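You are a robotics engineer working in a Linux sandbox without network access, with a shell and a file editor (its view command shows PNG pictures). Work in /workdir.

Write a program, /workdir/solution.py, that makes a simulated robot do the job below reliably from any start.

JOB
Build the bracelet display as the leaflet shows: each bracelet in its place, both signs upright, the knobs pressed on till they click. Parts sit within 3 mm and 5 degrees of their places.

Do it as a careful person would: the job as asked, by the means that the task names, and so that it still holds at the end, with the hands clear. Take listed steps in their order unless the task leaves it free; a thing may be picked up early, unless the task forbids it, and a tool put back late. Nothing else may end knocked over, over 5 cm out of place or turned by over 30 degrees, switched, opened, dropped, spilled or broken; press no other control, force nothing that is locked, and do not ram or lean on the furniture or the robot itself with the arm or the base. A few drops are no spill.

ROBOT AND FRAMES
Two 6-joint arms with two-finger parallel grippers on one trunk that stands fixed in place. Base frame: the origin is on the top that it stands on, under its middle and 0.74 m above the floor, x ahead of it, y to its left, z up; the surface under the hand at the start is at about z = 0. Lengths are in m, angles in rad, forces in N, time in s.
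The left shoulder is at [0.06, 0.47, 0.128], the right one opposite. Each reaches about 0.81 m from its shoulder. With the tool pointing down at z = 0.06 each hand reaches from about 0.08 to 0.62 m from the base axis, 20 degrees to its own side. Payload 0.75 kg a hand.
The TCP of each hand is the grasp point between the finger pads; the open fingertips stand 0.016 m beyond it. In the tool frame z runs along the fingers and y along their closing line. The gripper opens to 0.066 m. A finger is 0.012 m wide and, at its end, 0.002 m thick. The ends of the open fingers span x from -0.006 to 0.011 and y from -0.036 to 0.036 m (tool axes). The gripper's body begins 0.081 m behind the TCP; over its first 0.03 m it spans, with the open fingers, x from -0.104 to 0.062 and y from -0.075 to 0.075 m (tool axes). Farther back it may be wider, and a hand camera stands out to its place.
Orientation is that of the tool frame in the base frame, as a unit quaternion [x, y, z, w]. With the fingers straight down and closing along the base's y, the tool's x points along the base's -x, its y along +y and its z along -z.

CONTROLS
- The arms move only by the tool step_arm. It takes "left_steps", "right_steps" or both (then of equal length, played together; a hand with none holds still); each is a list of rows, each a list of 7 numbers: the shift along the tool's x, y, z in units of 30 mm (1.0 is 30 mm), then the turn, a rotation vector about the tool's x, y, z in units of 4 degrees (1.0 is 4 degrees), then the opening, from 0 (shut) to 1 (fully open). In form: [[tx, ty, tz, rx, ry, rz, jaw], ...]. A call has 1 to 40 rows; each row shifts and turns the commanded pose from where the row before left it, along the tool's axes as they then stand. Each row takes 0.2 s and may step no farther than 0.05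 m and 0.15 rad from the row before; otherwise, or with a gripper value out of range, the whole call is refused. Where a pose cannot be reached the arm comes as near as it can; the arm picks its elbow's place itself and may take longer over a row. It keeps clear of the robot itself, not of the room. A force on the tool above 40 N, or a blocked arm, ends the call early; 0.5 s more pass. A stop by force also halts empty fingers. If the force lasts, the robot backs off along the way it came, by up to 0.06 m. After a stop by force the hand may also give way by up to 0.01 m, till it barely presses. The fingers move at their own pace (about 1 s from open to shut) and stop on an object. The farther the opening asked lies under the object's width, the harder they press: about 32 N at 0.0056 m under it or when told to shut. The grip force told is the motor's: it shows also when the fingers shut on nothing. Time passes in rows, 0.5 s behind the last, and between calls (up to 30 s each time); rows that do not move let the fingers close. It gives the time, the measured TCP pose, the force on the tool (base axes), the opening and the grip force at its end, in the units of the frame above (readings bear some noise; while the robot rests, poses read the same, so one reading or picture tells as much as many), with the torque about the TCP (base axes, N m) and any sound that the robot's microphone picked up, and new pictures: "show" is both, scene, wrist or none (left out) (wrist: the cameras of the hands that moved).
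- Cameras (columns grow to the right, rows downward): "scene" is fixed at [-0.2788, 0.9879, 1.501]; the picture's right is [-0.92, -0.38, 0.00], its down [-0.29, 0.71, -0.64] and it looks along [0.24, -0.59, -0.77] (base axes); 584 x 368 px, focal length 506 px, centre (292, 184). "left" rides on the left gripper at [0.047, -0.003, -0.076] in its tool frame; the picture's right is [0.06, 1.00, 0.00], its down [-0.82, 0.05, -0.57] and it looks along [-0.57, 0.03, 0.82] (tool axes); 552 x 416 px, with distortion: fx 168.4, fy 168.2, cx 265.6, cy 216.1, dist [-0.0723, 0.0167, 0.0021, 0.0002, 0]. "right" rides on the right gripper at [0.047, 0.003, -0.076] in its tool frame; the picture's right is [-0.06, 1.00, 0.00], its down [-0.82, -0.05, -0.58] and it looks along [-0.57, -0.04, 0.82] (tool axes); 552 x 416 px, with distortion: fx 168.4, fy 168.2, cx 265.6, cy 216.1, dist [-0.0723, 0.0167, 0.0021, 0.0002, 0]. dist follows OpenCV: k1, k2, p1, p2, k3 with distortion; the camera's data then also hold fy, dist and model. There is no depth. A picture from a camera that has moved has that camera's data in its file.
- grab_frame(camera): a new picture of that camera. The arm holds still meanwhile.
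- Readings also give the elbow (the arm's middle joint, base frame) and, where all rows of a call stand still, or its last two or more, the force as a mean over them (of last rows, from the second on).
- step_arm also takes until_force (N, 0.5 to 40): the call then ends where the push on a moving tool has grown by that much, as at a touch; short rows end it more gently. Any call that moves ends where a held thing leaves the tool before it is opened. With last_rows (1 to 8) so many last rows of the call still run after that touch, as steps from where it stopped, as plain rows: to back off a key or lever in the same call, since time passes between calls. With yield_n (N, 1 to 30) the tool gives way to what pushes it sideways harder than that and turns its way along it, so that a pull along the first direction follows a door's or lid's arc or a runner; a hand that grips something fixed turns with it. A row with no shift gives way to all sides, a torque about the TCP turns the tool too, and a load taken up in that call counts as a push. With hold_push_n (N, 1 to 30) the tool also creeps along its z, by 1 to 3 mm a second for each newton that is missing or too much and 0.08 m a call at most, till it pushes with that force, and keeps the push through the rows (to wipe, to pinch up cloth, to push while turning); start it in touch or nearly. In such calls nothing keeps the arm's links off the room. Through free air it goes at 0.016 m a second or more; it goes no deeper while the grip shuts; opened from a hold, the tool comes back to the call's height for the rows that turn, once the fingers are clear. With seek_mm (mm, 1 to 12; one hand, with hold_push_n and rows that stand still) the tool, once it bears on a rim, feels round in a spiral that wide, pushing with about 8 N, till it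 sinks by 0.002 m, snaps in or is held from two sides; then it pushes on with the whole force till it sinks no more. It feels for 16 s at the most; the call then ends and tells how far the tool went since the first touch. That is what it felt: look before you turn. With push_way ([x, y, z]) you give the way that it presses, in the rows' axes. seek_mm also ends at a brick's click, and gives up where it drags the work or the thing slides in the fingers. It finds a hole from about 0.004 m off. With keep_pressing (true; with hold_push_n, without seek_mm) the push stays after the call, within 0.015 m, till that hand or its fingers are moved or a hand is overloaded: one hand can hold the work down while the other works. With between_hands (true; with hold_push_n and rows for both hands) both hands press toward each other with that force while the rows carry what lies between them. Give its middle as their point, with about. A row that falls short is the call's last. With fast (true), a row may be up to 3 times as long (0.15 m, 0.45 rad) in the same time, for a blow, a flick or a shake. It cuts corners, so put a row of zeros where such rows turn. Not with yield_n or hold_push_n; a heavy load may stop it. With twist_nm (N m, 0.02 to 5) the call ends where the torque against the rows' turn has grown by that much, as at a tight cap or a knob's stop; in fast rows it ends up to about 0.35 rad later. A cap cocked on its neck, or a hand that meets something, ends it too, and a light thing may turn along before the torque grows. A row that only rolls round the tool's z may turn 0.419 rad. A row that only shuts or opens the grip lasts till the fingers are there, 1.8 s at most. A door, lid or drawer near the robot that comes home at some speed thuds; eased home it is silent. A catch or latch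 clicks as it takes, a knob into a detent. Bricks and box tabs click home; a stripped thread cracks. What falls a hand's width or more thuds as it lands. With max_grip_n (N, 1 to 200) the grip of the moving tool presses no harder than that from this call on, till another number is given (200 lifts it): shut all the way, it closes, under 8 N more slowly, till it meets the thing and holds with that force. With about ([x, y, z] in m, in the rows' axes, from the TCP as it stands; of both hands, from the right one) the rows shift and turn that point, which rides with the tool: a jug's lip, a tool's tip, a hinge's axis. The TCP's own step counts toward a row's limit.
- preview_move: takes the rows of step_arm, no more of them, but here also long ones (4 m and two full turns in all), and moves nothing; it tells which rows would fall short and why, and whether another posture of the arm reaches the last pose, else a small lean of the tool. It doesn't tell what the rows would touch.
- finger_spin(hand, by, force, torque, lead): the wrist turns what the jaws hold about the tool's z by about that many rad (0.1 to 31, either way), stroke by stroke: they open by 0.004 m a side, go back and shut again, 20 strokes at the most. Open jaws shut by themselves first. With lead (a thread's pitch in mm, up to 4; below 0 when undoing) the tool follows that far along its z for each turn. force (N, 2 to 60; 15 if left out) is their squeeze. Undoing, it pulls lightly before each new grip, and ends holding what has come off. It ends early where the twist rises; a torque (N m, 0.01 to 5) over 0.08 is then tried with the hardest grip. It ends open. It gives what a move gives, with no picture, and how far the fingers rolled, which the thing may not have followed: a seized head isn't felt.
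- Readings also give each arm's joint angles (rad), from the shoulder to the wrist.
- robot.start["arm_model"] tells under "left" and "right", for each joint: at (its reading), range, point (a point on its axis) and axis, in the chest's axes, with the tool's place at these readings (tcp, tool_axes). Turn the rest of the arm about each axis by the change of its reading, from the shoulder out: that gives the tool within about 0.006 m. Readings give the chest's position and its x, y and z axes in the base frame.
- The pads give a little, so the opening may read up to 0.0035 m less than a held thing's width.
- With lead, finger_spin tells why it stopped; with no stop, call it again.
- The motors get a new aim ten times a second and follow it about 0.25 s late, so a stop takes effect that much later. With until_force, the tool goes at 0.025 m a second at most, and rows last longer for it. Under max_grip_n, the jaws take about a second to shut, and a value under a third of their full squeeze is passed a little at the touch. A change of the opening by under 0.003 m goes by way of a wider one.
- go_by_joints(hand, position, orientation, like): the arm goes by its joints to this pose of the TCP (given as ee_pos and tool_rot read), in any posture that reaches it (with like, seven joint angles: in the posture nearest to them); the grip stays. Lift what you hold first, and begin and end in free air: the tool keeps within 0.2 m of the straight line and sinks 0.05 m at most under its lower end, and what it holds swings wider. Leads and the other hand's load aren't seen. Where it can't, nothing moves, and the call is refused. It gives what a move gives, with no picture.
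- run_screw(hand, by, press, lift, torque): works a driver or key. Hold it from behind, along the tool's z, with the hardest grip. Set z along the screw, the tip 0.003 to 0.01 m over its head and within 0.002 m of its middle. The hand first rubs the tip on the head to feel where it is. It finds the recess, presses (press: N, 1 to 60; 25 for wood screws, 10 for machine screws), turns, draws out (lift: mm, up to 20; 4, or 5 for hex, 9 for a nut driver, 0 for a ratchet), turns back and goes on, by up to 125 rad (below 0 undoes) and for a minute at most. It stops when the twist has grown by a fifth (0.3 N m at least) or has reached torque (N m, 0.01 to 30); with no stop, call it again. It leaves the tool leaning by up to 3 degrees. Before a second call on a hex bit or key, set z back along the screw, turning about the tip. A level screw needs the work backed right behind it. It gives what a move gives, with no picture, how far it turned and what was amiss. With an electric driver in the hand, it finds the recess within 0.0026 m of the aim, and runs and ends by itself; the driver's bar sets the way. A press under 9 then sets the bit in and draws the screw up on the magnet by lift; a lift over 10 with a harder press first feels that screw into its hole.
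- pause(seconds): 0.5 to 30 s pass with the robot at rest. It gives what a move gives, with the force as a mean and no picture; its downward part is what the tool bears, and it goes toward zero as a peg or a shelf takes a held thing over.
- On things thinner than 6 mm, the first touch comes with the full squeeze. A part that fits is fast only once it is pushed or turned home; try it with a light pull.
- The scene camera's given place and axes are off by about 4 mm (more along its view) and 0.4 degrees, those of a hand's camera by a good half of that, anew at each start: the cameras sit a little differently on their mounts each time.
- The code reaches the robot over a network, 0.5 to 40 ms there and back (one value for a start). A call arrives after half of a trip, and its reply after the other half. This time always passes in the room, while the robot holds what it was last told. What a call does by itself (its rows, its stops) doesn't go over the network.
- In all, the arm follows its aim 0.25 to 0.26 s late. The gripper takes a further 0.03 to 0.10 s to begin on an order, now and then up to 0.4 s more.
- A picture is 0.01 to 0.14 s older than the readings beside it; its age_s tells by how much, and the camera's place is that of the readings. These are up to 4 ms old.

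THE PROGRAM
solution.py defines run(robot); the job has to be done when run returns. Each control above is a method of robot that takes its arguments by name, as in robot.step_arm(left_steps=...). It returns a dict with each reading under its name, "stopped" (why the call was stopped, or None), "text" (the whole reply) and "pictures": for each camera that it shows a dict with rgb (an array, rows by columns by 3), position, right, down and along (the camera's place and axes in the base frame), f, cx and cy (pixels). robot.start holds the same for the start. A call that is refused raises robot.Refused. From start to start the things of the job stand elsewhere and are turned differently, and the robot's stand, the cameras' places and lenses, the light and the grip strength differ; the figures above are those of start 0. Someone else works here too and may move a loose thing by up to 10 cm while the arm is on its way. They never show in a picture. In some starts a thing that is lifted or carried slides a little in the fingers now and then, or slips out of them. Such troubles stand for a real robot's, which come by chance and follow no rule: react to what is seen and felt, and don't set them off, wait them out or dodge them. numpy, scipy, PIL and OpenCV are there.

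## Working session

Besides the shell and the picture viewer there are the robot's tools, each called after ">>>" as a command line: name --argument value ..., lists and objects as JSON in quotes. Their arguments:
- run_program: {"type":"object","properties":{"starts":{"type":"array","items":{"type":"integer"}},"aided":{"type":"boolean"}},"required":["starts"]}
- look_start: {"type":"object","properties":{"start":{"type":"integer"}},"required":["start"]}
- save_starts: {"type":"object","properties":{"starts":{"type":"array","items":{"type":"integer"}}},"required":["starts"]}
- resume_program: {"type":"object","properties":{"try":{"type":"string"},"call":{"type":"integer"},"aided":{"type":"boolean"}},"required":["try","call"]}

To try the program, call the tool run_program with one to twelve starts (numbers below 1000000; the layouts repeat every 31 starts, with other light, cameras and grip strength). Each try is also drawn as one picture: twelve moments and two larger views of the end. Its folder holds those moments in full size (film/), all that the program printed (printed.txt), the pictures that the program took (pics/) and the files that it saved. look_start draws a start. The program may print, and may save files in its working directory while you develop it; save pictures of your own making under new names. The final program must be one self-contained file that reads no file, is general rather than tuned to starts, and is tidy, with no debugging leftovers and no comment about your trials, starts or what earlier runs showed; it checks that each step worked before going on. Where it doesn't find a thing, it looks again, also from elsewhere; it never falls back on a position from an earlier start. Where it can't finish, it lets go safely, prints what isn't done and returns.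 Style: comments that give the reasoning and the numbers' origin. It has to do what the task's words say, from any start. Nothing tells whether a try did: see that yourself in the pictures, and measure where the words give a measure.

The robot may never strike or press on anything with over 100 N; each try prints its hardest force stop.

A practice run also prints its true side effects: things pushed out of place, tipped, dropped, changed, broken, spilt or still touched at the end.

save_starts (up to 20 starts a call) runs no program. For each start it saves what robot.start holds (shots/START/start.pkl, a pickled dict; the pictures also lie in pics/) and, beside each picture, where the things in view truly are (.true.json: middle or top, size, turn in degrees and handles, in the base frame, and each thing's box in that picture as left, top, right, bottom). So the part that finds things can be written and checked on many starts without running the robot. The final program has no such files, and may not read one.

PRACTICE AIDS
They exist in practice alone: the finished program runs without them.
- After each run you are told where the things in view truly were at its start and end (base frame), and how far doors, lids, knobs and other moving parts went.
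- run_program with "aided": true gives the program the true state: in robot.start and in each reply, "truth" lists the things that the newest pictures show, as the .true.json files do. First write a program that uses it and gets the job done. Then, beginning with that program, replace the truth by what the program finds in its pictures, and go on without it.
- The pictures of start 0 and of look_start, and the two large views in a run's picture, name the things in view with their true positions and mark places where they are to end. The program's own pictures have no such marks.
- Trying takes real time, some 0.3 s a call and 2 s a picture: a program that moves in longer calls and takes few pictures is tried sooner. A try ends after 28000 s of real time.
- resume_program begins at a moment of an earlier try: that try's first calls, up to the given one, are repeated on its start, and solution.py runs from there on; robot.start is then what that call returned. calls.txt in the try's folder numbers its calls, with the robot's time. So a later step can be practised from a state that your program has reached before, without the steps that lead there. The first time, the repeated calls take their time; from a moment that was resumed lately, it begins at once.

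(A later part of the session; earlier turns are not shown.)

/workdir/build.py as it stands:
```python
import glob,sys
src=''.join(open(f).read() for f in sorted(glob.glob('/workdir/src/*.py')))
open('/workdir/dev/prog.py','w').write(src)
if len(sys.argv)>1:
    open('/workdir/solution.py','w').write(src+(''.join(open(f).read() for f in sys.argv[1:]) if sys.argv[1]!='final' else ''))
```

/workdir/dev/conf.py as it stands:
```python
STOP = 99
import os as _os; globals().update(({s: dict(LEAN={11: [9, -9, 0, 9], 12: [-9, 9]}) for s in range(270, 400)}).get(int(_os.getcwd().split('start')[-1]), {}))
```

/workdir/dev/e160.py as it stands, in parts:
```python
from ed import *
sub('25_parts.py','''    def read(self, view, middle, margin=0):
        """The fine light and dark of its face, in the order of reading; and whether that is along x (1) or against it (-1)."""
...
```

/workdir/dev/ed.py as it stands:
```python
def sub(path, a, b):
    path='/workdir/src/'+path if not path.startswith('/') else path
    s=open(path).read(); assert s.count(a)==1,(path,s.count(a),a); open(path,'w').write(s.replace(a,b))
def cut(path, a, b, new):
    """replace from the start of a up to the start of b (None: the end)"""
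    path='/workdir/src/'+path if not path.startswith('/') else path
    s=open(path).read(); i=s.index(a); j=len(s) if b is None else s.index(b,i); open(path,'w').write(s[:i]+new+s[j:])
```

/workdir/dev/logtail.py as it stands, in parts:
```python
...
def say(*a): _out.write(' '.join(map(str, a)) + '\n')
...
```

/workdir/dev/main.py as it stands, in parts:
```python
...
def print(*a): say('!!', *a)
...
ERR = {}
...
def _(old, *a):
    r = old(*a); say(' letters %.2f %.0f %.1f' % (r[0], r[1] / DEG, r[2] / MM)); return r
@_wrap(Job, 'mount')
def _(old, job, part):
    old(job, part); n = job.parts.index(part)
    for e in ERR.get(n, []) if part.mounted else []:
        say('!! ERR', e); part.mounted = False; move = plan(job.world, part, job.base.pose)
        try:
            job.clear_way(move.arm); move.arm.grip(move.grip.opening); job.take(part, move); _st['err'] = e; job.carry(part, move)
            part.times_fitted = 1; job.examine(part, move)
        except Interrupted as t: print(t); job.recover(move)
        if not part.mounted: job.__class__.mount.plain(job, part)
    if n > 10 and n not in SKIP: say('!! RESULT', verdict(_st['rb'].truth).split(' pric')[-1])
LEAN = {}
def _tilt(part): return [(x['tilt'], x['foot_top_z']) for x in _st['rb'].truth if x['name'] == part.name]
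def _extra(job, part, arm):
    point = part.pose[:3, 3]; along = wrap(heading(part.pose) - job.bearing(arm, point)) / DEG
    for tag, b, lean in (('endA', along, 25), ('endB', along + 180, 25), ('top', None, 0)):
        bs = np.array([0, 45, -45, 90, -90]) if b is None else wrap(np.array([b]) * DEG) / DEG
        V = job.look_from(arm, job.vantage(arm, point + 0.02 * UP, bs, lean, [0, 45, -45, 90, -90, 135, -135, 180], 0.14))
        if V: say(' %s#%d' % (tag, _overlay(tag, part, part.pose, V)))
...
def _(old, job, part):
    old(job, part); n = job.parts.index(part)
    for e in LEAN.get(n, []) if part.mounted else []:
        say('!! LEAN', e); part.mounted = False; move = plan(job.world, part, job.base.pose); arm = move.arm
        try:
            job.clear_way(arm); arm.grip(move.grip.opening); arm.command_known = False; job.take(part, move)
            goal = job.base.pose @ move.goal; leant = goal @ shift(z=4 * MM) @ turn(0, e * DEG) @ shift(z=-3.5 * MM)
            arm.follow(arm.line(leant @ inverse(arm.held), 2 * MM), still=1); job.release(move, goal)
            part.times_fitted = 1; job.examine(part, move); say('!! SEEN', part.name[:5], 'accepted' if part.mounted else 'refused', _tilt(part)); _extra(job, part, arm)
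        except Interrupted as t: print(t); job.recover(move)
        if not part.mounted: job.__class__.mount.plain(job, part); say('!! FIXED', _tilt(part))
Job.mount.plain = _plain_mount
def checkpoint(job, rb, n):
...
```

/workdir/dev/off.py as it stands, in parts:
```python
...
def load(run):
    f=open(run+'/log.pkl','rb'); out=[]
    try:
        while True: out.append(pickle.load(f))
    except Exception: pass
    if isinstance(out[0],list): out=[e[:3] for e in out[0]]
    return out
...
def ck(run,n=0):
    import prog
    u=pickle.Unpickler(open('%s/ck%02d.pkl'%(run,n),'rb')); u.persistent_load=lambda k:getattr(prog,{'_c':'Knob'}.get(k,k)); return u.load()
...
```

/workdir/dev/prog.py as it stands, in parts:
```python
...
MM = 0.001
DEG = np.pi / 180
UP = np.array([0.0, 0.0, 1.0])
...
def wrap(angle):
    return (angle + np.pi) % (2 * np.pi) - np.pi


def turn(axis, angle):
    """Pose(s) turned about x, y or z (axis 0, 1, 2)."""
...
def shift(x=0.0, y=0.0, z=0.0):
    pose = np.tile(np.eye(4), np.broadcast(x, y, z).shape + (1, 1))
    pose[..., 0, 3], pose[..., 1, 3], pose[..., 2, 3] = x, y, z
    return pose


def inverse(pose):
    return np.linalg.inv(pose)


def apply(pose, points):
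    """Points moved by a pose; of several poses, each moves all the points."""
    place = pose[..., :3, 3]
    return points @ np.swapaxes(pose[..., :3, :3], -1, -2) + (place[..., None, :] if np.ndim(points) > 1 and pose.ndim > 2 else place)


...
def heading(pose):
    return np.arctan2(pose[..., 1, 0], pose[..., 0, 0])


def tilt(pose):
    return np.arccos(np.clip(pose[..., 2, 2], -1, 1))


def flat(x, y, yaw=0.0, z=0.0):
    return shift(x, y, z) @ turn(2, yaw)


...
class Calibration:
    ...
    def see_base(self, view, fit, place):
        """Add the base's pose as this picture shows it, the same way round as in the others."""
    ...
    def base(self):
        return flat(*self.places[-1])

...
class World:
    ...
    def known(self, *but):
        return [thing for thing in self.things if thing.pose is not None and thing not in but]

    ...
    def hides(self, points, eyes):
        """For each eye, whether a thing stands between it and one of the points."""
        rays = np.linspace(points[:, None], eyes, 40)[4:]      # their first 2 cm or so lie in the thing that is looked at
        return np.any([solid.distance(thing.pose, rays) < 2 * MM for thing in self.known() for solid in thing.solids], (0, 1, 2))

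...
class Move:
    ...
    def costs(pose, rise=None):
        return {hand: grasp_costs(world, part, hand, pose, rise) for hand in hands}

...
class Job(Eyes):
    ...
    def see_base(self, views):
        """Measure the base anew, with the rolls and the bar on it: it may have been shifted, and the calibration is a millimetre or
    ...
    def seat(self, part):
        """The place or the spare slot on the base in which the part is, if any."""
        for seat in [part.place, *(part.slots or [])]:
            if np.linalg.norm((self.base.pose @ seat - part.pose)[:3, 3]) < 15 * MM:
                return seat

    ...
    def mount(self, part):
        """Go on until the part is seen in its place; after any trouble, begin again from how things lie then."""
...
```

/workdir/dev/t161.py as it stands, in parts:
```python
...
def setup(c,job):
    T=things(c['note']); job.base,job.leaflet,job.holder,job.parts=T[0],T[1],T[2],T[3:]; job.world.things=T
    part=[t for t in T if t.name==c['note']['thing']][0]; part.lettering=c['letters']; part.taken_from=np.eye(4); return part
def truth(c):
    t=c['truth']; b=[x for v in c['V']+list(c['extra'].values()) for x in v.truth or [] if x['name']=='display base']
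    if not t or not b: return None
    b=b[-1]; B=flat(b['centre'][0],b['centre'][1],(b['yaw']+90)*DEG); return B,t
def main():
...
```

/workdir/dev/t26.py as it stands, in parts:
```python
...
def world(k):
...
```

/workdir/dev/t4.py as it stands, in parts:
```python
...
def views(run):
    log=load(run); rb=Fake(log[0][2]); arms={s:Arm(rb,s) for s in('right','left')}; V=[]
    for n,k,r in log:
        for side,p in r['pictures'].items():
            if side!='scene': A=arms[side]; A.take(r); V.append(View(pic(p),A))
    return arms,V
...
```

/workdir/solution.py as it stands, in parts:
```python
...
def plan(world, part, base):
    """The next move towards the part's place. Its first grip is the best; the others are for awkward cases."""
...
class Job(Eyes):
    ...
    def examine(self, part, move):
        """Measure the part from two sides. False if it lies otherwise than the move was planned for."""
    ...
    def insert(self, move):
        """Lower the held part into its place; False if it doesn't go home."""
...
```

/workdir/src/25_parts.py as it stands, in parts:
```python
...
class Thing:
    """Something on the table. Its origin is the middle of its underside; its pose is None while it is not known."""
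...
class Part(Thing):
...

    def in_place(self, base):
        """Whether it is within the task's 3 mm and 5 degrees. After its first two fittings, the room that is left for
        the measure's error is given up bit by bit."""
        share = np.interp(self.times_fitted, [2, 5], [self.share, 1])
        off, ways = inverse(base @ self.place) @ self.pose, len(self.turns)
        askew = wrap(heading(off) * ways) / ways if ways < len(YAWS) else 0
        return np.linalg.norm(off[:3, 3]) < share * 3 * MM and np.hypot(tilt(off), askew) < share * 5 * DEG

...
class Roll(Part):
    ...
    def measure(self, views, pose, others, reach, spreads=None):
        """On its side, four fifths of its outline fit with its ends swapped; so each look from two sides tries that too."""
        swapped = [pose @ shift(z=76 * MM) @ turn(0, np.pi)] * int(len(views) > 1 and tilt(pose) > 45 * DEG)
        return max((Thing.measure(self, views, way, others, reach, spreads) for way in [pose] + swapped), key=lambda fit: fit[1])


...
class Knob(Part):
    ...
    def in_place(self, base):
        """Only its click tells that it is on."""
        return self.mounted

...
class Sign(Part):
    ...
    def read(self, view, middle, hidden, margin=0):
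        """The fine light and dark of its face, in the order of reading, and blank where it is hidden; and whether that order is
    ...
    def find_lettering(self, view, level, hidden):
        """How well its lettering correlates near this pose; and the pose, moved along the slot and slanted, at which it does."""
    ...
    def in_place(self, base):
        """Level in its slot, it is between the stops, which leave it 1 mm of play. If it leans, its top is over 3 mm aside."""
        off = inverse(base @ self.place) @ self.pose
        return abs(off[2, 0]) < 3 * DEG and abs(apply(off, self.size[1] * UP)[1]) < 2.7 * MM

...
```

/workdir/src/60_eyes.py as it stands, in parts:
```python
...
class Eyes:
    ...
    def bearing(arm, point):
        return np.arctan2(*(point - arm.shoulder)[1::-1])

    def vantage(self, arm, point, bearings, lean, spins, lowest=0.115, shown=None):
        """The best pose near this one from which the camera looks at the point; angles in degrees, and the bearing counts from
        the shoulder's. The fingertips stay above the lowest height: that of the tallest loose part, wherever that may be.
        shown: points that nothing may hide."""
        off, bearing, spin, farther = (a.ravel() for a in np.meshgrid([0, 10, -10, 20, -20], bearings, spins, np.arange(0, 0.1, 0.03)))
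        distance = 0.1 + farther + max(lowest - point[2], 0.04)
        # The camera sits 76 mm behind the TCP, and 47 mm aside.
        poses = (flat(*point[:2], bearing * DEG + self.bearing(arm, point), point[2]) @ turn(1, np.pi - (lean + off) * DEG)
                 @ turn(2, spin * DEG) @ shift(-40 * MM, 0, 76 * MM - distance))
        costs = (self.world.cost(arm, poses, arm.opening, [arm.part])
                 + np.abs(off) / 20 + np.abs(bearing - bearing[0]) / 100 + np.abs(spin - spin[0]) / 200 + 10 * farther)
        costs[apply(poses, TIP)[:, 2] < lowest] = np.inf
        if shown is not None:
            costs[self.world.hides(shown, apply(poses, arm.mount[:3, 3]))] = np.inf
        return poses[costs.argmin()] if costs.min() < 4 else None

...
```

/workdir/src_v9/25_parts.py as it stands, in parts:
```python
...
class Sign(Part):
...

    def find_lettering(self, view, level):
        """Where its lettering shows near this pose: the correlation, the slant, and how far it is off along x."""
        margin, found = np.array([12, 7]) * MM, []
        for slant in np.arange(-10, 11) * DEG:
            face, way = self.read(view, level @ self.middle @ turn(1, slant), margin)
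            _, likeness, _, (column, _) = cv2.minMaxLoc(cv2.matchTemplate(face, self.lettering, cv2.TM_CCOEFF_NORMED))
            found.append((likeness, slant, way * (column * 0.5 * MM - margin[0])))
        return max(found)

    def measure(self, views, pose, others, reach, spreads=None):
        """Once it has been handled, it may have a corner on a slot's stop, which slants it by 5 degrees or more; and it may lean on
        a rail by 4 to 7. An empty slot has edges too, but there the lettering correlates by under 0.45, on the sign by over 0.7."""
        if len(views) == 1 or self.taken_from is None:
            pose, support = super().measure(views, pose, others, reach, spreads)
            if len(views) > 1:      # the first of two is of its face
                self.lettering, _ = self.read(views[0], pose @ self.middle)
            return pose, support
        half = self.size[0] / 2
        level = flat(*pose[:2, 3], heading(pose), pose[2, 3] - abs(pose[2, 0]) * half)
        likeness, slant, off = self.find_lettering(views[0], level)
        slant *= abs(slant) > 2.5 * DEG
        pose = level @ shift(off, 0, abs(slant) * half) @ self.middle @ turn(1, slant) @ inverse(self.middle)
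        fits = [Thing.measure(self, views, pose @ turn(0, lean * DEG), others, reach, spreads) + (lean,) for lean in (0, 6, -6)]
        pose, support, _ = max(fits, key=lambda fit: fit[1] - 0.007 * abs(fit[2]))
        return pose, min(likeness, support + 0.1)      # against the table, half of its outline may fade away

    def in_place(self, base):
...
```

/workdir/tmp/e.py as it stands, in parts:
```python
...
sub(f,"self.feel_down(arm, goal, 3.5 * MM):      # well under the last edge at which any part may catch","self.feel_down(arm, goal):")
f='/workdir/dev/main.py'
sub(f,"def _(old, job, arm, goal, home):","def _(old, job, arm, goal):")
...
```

View /workdir/tmp/a.png

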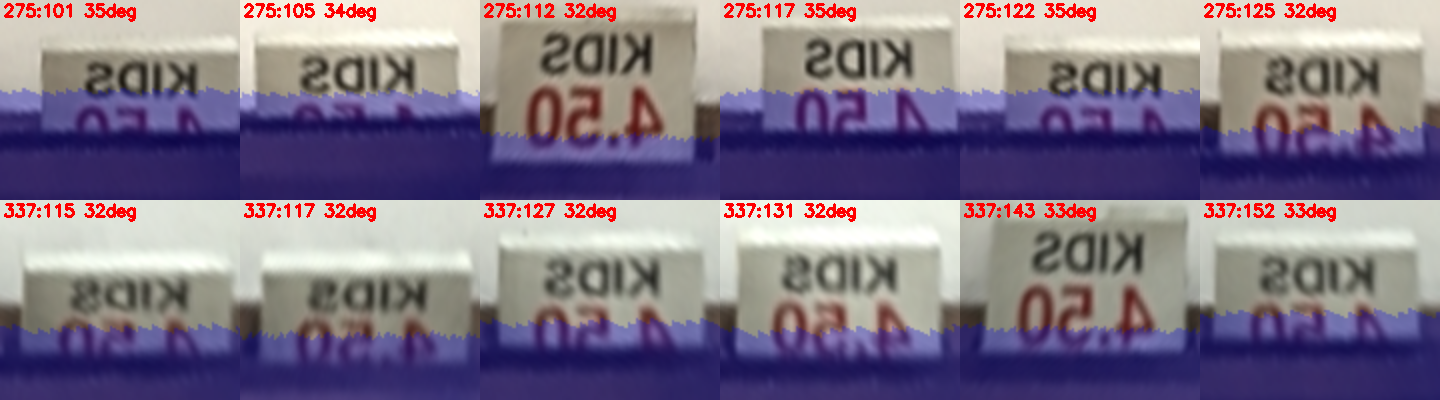

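```bash
cd /workdir; cp src_v13/25_parts.py src/25_parts.py; cd dev; cat > e161.py <<'E'
from ed import *
cut('25_parts.py','    def find_lettering(self, view, level):','    def in_place(self, base):\n        """Level in its slot','''    def find_lettering(self, view, level):
        """How well its lettering correlates near this pose; and the pose, slanted and moved along the slot, at which it does."""
        margin, found = np.array([12, 7]) * MM, []
        for slant in np.arange(-10, 11) * DEG:
            face, way = self.read(view, level @ self.middle @ turn(1, slant), margin)
            _, likeness, _, (column, _) = cv2.minMaxLoc(cv2.matchTemplate(face, self.lettering, cv2.TM_CCOEFF_NORMED))
            found.append((likeness, slant * (abs(slant) > 2.5 * DEG), way * (column * 0.5 * MM - margin[0])))
        likeness, slant, off = max(found)
        return likeness, level @ shift(off, 0, abs(slant) * self.size[0] / 2) @ self.middle @ turn(1, slant) @ inverse(self.middle)

    def measure(self, views, pose, others, reach, spreads=None):
        """Once it has been handled, it may have a corner on a slot's stop, which slants it by 5 degrees or more; and it may lean on
        a rail by 5 to 7. Its outline hardly tells that, but a lean changes the height at which its lettering shows by a seventh.
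        An empty slot has edges too, but there the lettering correlates by under 0.45, on the sign by over 0.7."""
        if len(views) == 1 or self.taken_from is None:
            pose, support = super().measure(views, pose, others, reach, spreads)
            if len(views) > 1:      # the first of two is of its face
                self.lettering, _ = self.read(views[0], pose @ self.middle)
            return pose, support
        level = flat(*pose[:2, 3], heading(pose), pose[2, 3] - abs(pose[2, 0]) * self.size[0] / 2)
        ways = [self.find_lettering(views[0], level @ turn(0, lean * DEG)) for lean in (0, 7, -7)]
        fits = [(likeness, *Thing.measure(self, views[1:], way, others, reach, spreads)) for likeness, way in ways]
        likeness, pose, support = max(fits, key=lambda fit: fit[0] + 0.3 * fit[2])
        return pose, min(likeness, support)

''')
E
python3 e161.py; cd ..; python3 build.py; cat > dev/t164.py <<'E'
from t161 import *
for f in sys.argv[1:]:
    Cs=pickle.load(open(f,'rb')); job=ck(Cs[0]['run'],11)
    for c in Cs:
        if c['holder'] or truth(c) is None: continue
        part=setup(c,job); B,t=truth(c); seat=job.seat(part)
        if seat is None: continue
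        V=[copy.copy(v) for v in c['V']]
        job.see_base(V); pose=part.pose; others=job.world.known(part)
        off=apply(inverse(B@seat),np.array(t['centre']))*1e3
        half=part.size[0]/2; level=flat(*pose[:2,3],heading(pose),pose[2,3]-abs(pose[2,0])*half)
        L=[part.find_lettering(V[0],level@turn(0,a*DEG)) for a in(0,7,-7)]; s=''
        for W,reach in((V,6),(V[1:],9)):
            F=[Thing.measure(part,W,l[1],others,reach*MM,part.seated_spreads) for l in L]
            sc=np.array([l[0]+.3*f[1] for l,f in zip(L,F)]); i=sc.argmax(); part.pose=F[i][0]
            mine=apply(inverse(job.base.pose@seat)@F[i][0],part.size[1]/2*UP)*1e3; ok=seat is part.place and part.in_place(job.base.pose)
            s+=' | %.2f m%.2f t%.0f dx %.1f dy %.1f %s'%(F[i][1],sc[i]-np.sort(sc)[1],tilt(F[i][0])/DEG,mine[0]-off[0],mine[1]-off[1],'ok' if seat is not part.place or ok==(t['tilt']<4) else 'BAD')
        print(c['run'][-3:],c['k'],part.name[:2],'t%d'%t['tilt'],'far' if np.hypot(*off[:2])>15 else 'in','L %.2f'%max(l[0] for l in L)+s,flush=True)
E
time (ls tmp/sg_056_*.pkl | xargs -P2 -n5 python3 dev/t164.py > tmp/t164.txt); sort -k1,1 -k2,2n tmp/t164.txt | awk '/BAD/ && $5!="far" || $1==275 && $2<137 || $9<0.62&&$5!="far" || $18<0.62&&$5!="far"' | cut -c1-140; python3 - <<'E'
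import numpy as np
R=[l.split() for l in open('/workdir/tmp/t164.txt')]
for nm in('pr','he'):
  G=[r for r in R if r[4]=='in' and r[3]!='t90' and r[2]==nm]
  for o in(8,17):
    a=np.array([[float(r[o]),float(r[o+1][1:]),abs(float(r[o+4])),abs(float(r[o+6]))] for r in G])
    print(nm,len(G),'support',np.percentile(a[:,0],[0,5,50]),'margin',np.percentile(a[:,1],[0,5,50]),'dx',np.percentile(a[:,2],[50,90,100]),'dy',np.percentile(a[:,3],[50,90,100]))
print([ (r[6],r[8],r[17]) for r in R if r[4]=='far'])
E
```

```text
275 96 pr t0 in L 0.93 | 0.62 m0.10 t0 dx 0.3 dy 1.0 ok | 0.70 m0.09 t0 dx 0.4 dy 1.3 ok
275 101 pr t0 in L 0.58 | 0.49 m0.03 t0 dx -5.6 dy 1.6 ok | 1.00 m0.22 t1 dx -0.3 dy 1.7 ok
275 105 pr t0 in L 0.49 | 0.79 m0.07 t0 dx -1.0 dy 1.5 ok | 1.00 m0.04 t0 dx -1.1 dy 1.8 ok
275 112 pr t7 in L 0.91 | 0.59 m0.20 t8 dx 0.8 dy 2.3 ok | 1.00 m0.34 t8 dx -1.5 dy 2.7 ok
275 117 pr t7 in L 0.68 | 0.54 m0.21 t7 dx -6.8 dy 2.9 ok | 0.88 m0.37 t7 dx -2.8 dy 3.2 ok
275 122 pr t0 in L 0.58 | 0.47 m0.01 t1 dx -5.5 dy 1.9 ok | 1.00 m0.21 t1 dx 0.4 dy 2.3 ok
275 125 pr t0 in L 0.68 | 0.68 m0.09 t0 dx -0.9 dy 2.4 ok | 1.00 m0.06 t0 dx -0.9 dy 2.5 ok
275 132 pr t90 far L 0.26 | 0.39 m0.01 t8 dx 2.2 dy -107.3 ok | 0.84 m0.02 t4 dx 6.1 dy -105.7 ok
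275 136 pr t90 far L 0.31 | 0.18 m0.11 t7 dx -15.4 dy -51.5 ok | 0.15 m0.11 t7 dx -14.9 dy -51.7 ok
282 149 pr t90 in L 0.78 | 0.45 m0.13 t0 dx 0.2 dy -1.2 BAD | 0.60 m0.07 t0 dx 0.0 dy -1.2 BAD
337 115 pr t6 in L 0.63 | 0.80 m0.01 t6 dx -1.3 dy 1.8 BAD | 0.97 m0.07 t0 dx -2.9 dy 2.9 BAD
337 122 pr t0 in L 0.94 | 0.60 m0.10 t0 dx -0.3 dy 0.3 ok | 0.68 m0.15 t0 dx -0.2 dy 0.2 ok
pr 85 support [0.47  0.604 0.92 ] margin [0.01 0.03 0.1 ] dx [0.6 1.4 6.8] dy [0.5  1.42 2.9 ]
pr 85 support [0.68  0.742 1.   ] margin [0.02 0.04 0.1 ] dx [0.5 1.5 2.9] dy [0.5 1.8 3.4]
he 67 support [0.7 0.8 0.9] margin [0.08  0.083 0.18 ] dx [0.6  1.34 1.8 ] dy [0.6 1.2 1.5]
he 67 support [0.77 0.79 0.88] margin [0.03 0.05 0.13] dx [0.9 2.2 3.1] dy [0.7 1.2 1.4]
[('0.26', '0.39', '0.84'), ('0.31', '0.18', '0.15'), ('0.25', '0.37', '0.68'), ('0.16', '0.29', '0.73'), ('0.21', '0.28', '0.23'), ('0.36', '0.27', '0.42'), ('0.33', '0.57', '0.60'), ('0.26', '0.24', '0.22'), ('0.42', '0.30', '0.52'), ('0.32', '0.23', '0.14'), ('0.28', '0.30', '0.47'), ('0.29', '0.32', '0.59'), ('0.23', '0.23', '0.30'), ('0.31', '0.26', '0.60')]
real	0m42.200s
user	1m19.640s
sys	0m0.522s
```

```bash
cd /workdir; for f in runs/0[34]*/out.txt; do grep -A1 "^ letters" $f | grep -v "^--" | paste - - | awk -v f=$(dirname $f|cut -d/ -f2) '$6<0.68 {print f,$0}' | cut -c1-150; done | head -40; cat runs/0[34]*/out.txt | grep -c "^ letters"; grep -h "^ letters" runs/0[34]*/out.txt | awk '{print ($3>2.5||$3<-2.5)?"slant":"level"}' | sort | uniq -c
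```

```text
040_start27  letters 0.95 0 1.0	 look#131 0.67 [-0.4 -0.3 -0.9][0.0 0.2 0.0] T[-0.7 0.1 0.9]y-0
77
     57 level
     20 slant
```

```bash
cd /workdir/dev; cat > e162.py <<'E'
from ed import *
sub('25_parts.py','Thing.measure(self, views[1:], way','Thing.measure(self, views, way')
sub('25_parts.py','''If it leans, its top is over 3 mm aside."""
        off = inverse(base @ self.place) @ self.pose
        return abs(off[2, 0]) < 3 * DEG and abs(apply(off, self.size[1] * UP)[1]) < 2.7 * MM''','''Across, a rail holds it as close."""
        off = inverse(base @ self.place) @ self.pose
        return tilt(off) < 3.5 * DEG and abs(off[1, 3]) < 3 * MM''')
sub('60_eyes.py','''        shown: points that nothing may hide."""''','''        shown: points that nothing may hide, even if the hand comes to rest 2 cm too low."""''')
sub('60_eyes.py','apply(poses, arm.mount[:3, 3]))] = np.inf','apply(poses, arm.mount[:3, 3]) - 0.02 * UP)] = np.inf')
E
python3 e162.py; cd ..; python3 build.py; cat > dev/t165.py <<'E'
from off import *
import os
seen=set()
for run in sorted(glob.glob('runs/0[45]*_start*'),reverse=True):
    lay=int(run.split('start')[1])%31
    if lay in seen or not os.path.exists(run+'/ck12.pkl'): continue
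    try: job=ck(run,12)
    except Exception as e: continue
    if not job.parts[11].mounted or not job.parts[8].mounted: continue
    seen.add(lay); out=''
    for part in job.parts[11:]:
        part.pose=job.base.pose@part.place
        for arm in job.arms:
            point=part.pose[:3,3]; arm.opening=.06
            facing = min(wrap(heading(part.pose) - job.bearing(arm, point) + np.array([0.5, -0.5]) * np.pi) / DEG, key=abs)
            corners = part.face(part.pose @ part.middle)[[0, 0, -1, -1], [0, -1, 0, -1]]
            p=job.vantage(arm, point + 0.02 * UP, facing + np.array([0, 20, -20, 180, 160, 200]), 40, [0, 45, -45, 90, -90], shown=corners)
            e=None if p is None else apply(inverse(part.pose@part.middle),apply(p,arm.mount[:3,3]))
            out+=' '+('none' if p is None else '%4.0f'%(np.arctan2(e[1],e[2])/DEG))
    print(lay,run[5:],out,flush=True)
E
time python3 dev/t165.py | paste - - 
```

```text
27 056_start337   -53  -62  -46  -42	12 056_start291   -53   44  -46   44
10 056_start289    43  -53   45  -46	8 056_start287    42   42   44   39
7 056_start286    43   42   45   40	6 056_start285   -53   43   44   45
4 056_start283    43   41   45   42	3 056_start282    43   41   46   40
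21 049_start269    42   42   44   44	20 049_start268    43   41   45   42
19 049_start267    43   42   45   42	18 049_start266    42   42   44   43
17 049_start265    42   41   44   43	16 049_start264    43   42   45   42
15 049_start263    45   41   47   42	14 049_start262    44   42   46   43
11 042_start166    42   39   44   39	28 040_start28    42   41   44   50
2 040_start2    43   42   45   44	22 040_start146    43   42   45   39
real	0m15.205s
user	0m13.677s
sys	0m1.622s
```

```bash
cd /workdir/dev; cat > e163.py <<'E'
from ed import *
sub('60_eyes.py','''        if shown is not None:
            costs[self.world.hides(shown, apply(poses, arm.mount[:3, 3]) - 0.02 * UP)] = np.inf''','''        for sag in [0, 0.02] * (shown is not None):
            costs[self.world.hides(shown, apply(poses, arm.mount[:3, 3]) - sag * UP)] = np.inf''')
E
python3 e163.py; cd ..; python3 build.py;  python3 dev/t165.py | paste - - | head -4; cat > dev/t166.py <<'E'
from t161 import *
for f in sys.argv[1:]:
    Cs=pickle.load(open(f,'rb')); job=ck(Cs[0]['run'],11)
    for c in Cs:
        if c['holder'] or truth(c) is None: continue
        part=setup(c,job); B,t=truth(c); seat=job.seat(part)
        if seat is not part.place: continue
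        V=[copy.copy(v) for v in c['V']]; job.see_base(V); t0=time.time()
        part.pose,s=part.measure(V,part.pose,job.world.known(part),6*MM,part.seated_spreads); ok=s>=.5 and part.in_place(job.base.pose)
        print(c['run'][-3:],c['k'],part.name[:2],'t%d'%t['tilt'],'%.2f'%s,'t%.1f'%(tilt(part.pose)/DEG),'y%.1f'%((inverse(job.base.pose@seat)@part.pose)[1,3]*1e3),'ok' if ok==(t['tilt']<4) else 'BAD','%.1fs'%(time.time()-t0),flush=True)
E
ls tmp/sg_056_*.pkl | xargs -P2 -n5 python3 dev/t166.py > tmp/t166.txt; grep -c ok tmp/t166.txt; grep BAD tmp/t166.txt; grep " t0 " tmp/t166.txt | sort -k6,6 -r | head -3;  grep -v " t0 " tmp/t166.txt | sort -k6,6V | grep -v t90 | head -3
```

```text
27 056_start337   -63  -62  -46  -42	12 056_start291   -23   44  -46   44
10 056_start289    43  -63   45  -46	8 056_start287    42   42   44   39
7 056_start286    43   42   45   40	6 056_start285   -21   43   44   45
4 056_start283    43   41   45   42	3 056_start282    43   41   46   40
152
275 101 pr t0 0.49 t0.5 y1.0 BAD 0.2s
275 105 pr t0 0.49 t0.1 y0.2 BAD 0.2s
275 122 pr t0 0.47 t0.6 y1.2 BAD 0.2s
337 127 pr t0 0.66 t5.4 y-2.6 BAD 0.2s
337 127 pr t0 0.66 t5.4 y-2.6 BAD 0.2s
289 152 he t0 0.91 t0.7 y-0.3 ok 0.3s
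306 170 he t0 0.88 t0.6 y0.2 ok 0.3s
282 183 he t5 0.89 t5.0 y-0.4 ok 0.3s
282 185 he t5 0.79 t5.0 y-0.1 ok 0.3s
282 189 he t5 0.89 t5.0 y-0.5 ok 0.3s
```

```bash
cd /workdir; python3 - <<'E'
import sys; sys.path.insert(0,'/workdir/dev')
from ed import *
p='/workdir/dev/main.py'
sub(p,"say(' letters %.2f %.0f %.1f' % (r[0], r[1] / DEG, r[2] / MM)); return r","d = inverse(a[2]) @ r[1]; say(' letters %.2f %.0f %.1f' % (r[0], -d[2, 0] / DEG, d[0, 3] / MM)); return r")
sub(p,"; _extra(job, part, arm)","")
sub(p,"move = plan(job.world, part, job.base.pose); arm = move.arm\n","move = plan(job.world, part, job.base.pose); arm = move.arm\n        if not move.final: part.mounted = True; continue\n")
sub(p,"say('!! ERR', e); part.mounted = False; move = plan(job.world, part, job.base.pose)\n","say('!! ERR', e); part.mounted = False; move = plan(job.world, part, job.base.pose)\n        if not move.final: part.mounted = True; continue\n")
sub(p,"part.times_fitted = 1; job.examine(part, move)\n","part.times_fitted = 1; job.examine(part, move); say('!! SEEN', part.name[:5], 'accepted' if part.mounted else 'refused', _tilt(part))\n")
sub(p,"        if not part.mounted: job.__class__.mount.plain(job, part)\n    if n > 10","        if not part.mounted: job.__class__.mount.plain(job, part); say('!! FIXED', _tilt(part))\n    if n > 10")
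sub(p,"def _tilt(part): return [(x['tilt'], x['foot_top_z']) for","def _tilt(part): return [x['tilt'] for")
E
cat mk.sh; grep -n "def say" -A8 dev/*.py | head -14; cat > tmp/per.txt <<'E'
{s: dict(LEAN={11:[9,-9,-9,9],12:[9]}, ERR={11:[3,-3]}) for s in range(400)}
E
PER="$(cat tmp/per.txt)" ./mk.sh; tail -5 solution.py | cut -c1-250; python3 -c "import ast;ast.parse(open('solution.py').read())"
```

```text
#!/bin/bash
# mk.sh [STOP [rundir checkpoint]] : dev build
cd /workdir
echo "STOP = ${1:-99}" > dev/conf.py
if [ -n "$2" ]; then c=$(grep "^CHECKPOINT $3 " $2/out.txt | head -1 | cut -d' ' -f4); echo "RESUME = ('/workdir/$2', $3, $c)" >> dev/conf.py; echo call $c; fi
[ -n "$SKIP" ] && echo "SKIP = $SKIP" >> dev/conf.py
[ -n "$DROP" ] && echo "DROP = $DROP" >> dev/conf.py
[ -n "$PER" ] && echo "import os as _os; globals().update(($PER).get(int(_os.getcwd().split('start')[-1]), {}))" >> dev/conf.py
python3 build.py dev/logtail.py dev/main.py dev/conf.py dev/guard.py && python3 -c "import ast;ast.parse(open('solution.py').read())"
dev/logtail.py:21:def say(*a): _out.write(' '.join(map(str, a)) + '\n')
dev/logtail.py-22-np.set_printoptions(linewidth=200, suppress=True, precision=1)
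def run(robot):
    import traceback
    try: _run(robot)
    except Exception as e:
        say(traceback.format_exc()); _print('EXC', repr(e)[:100])
```

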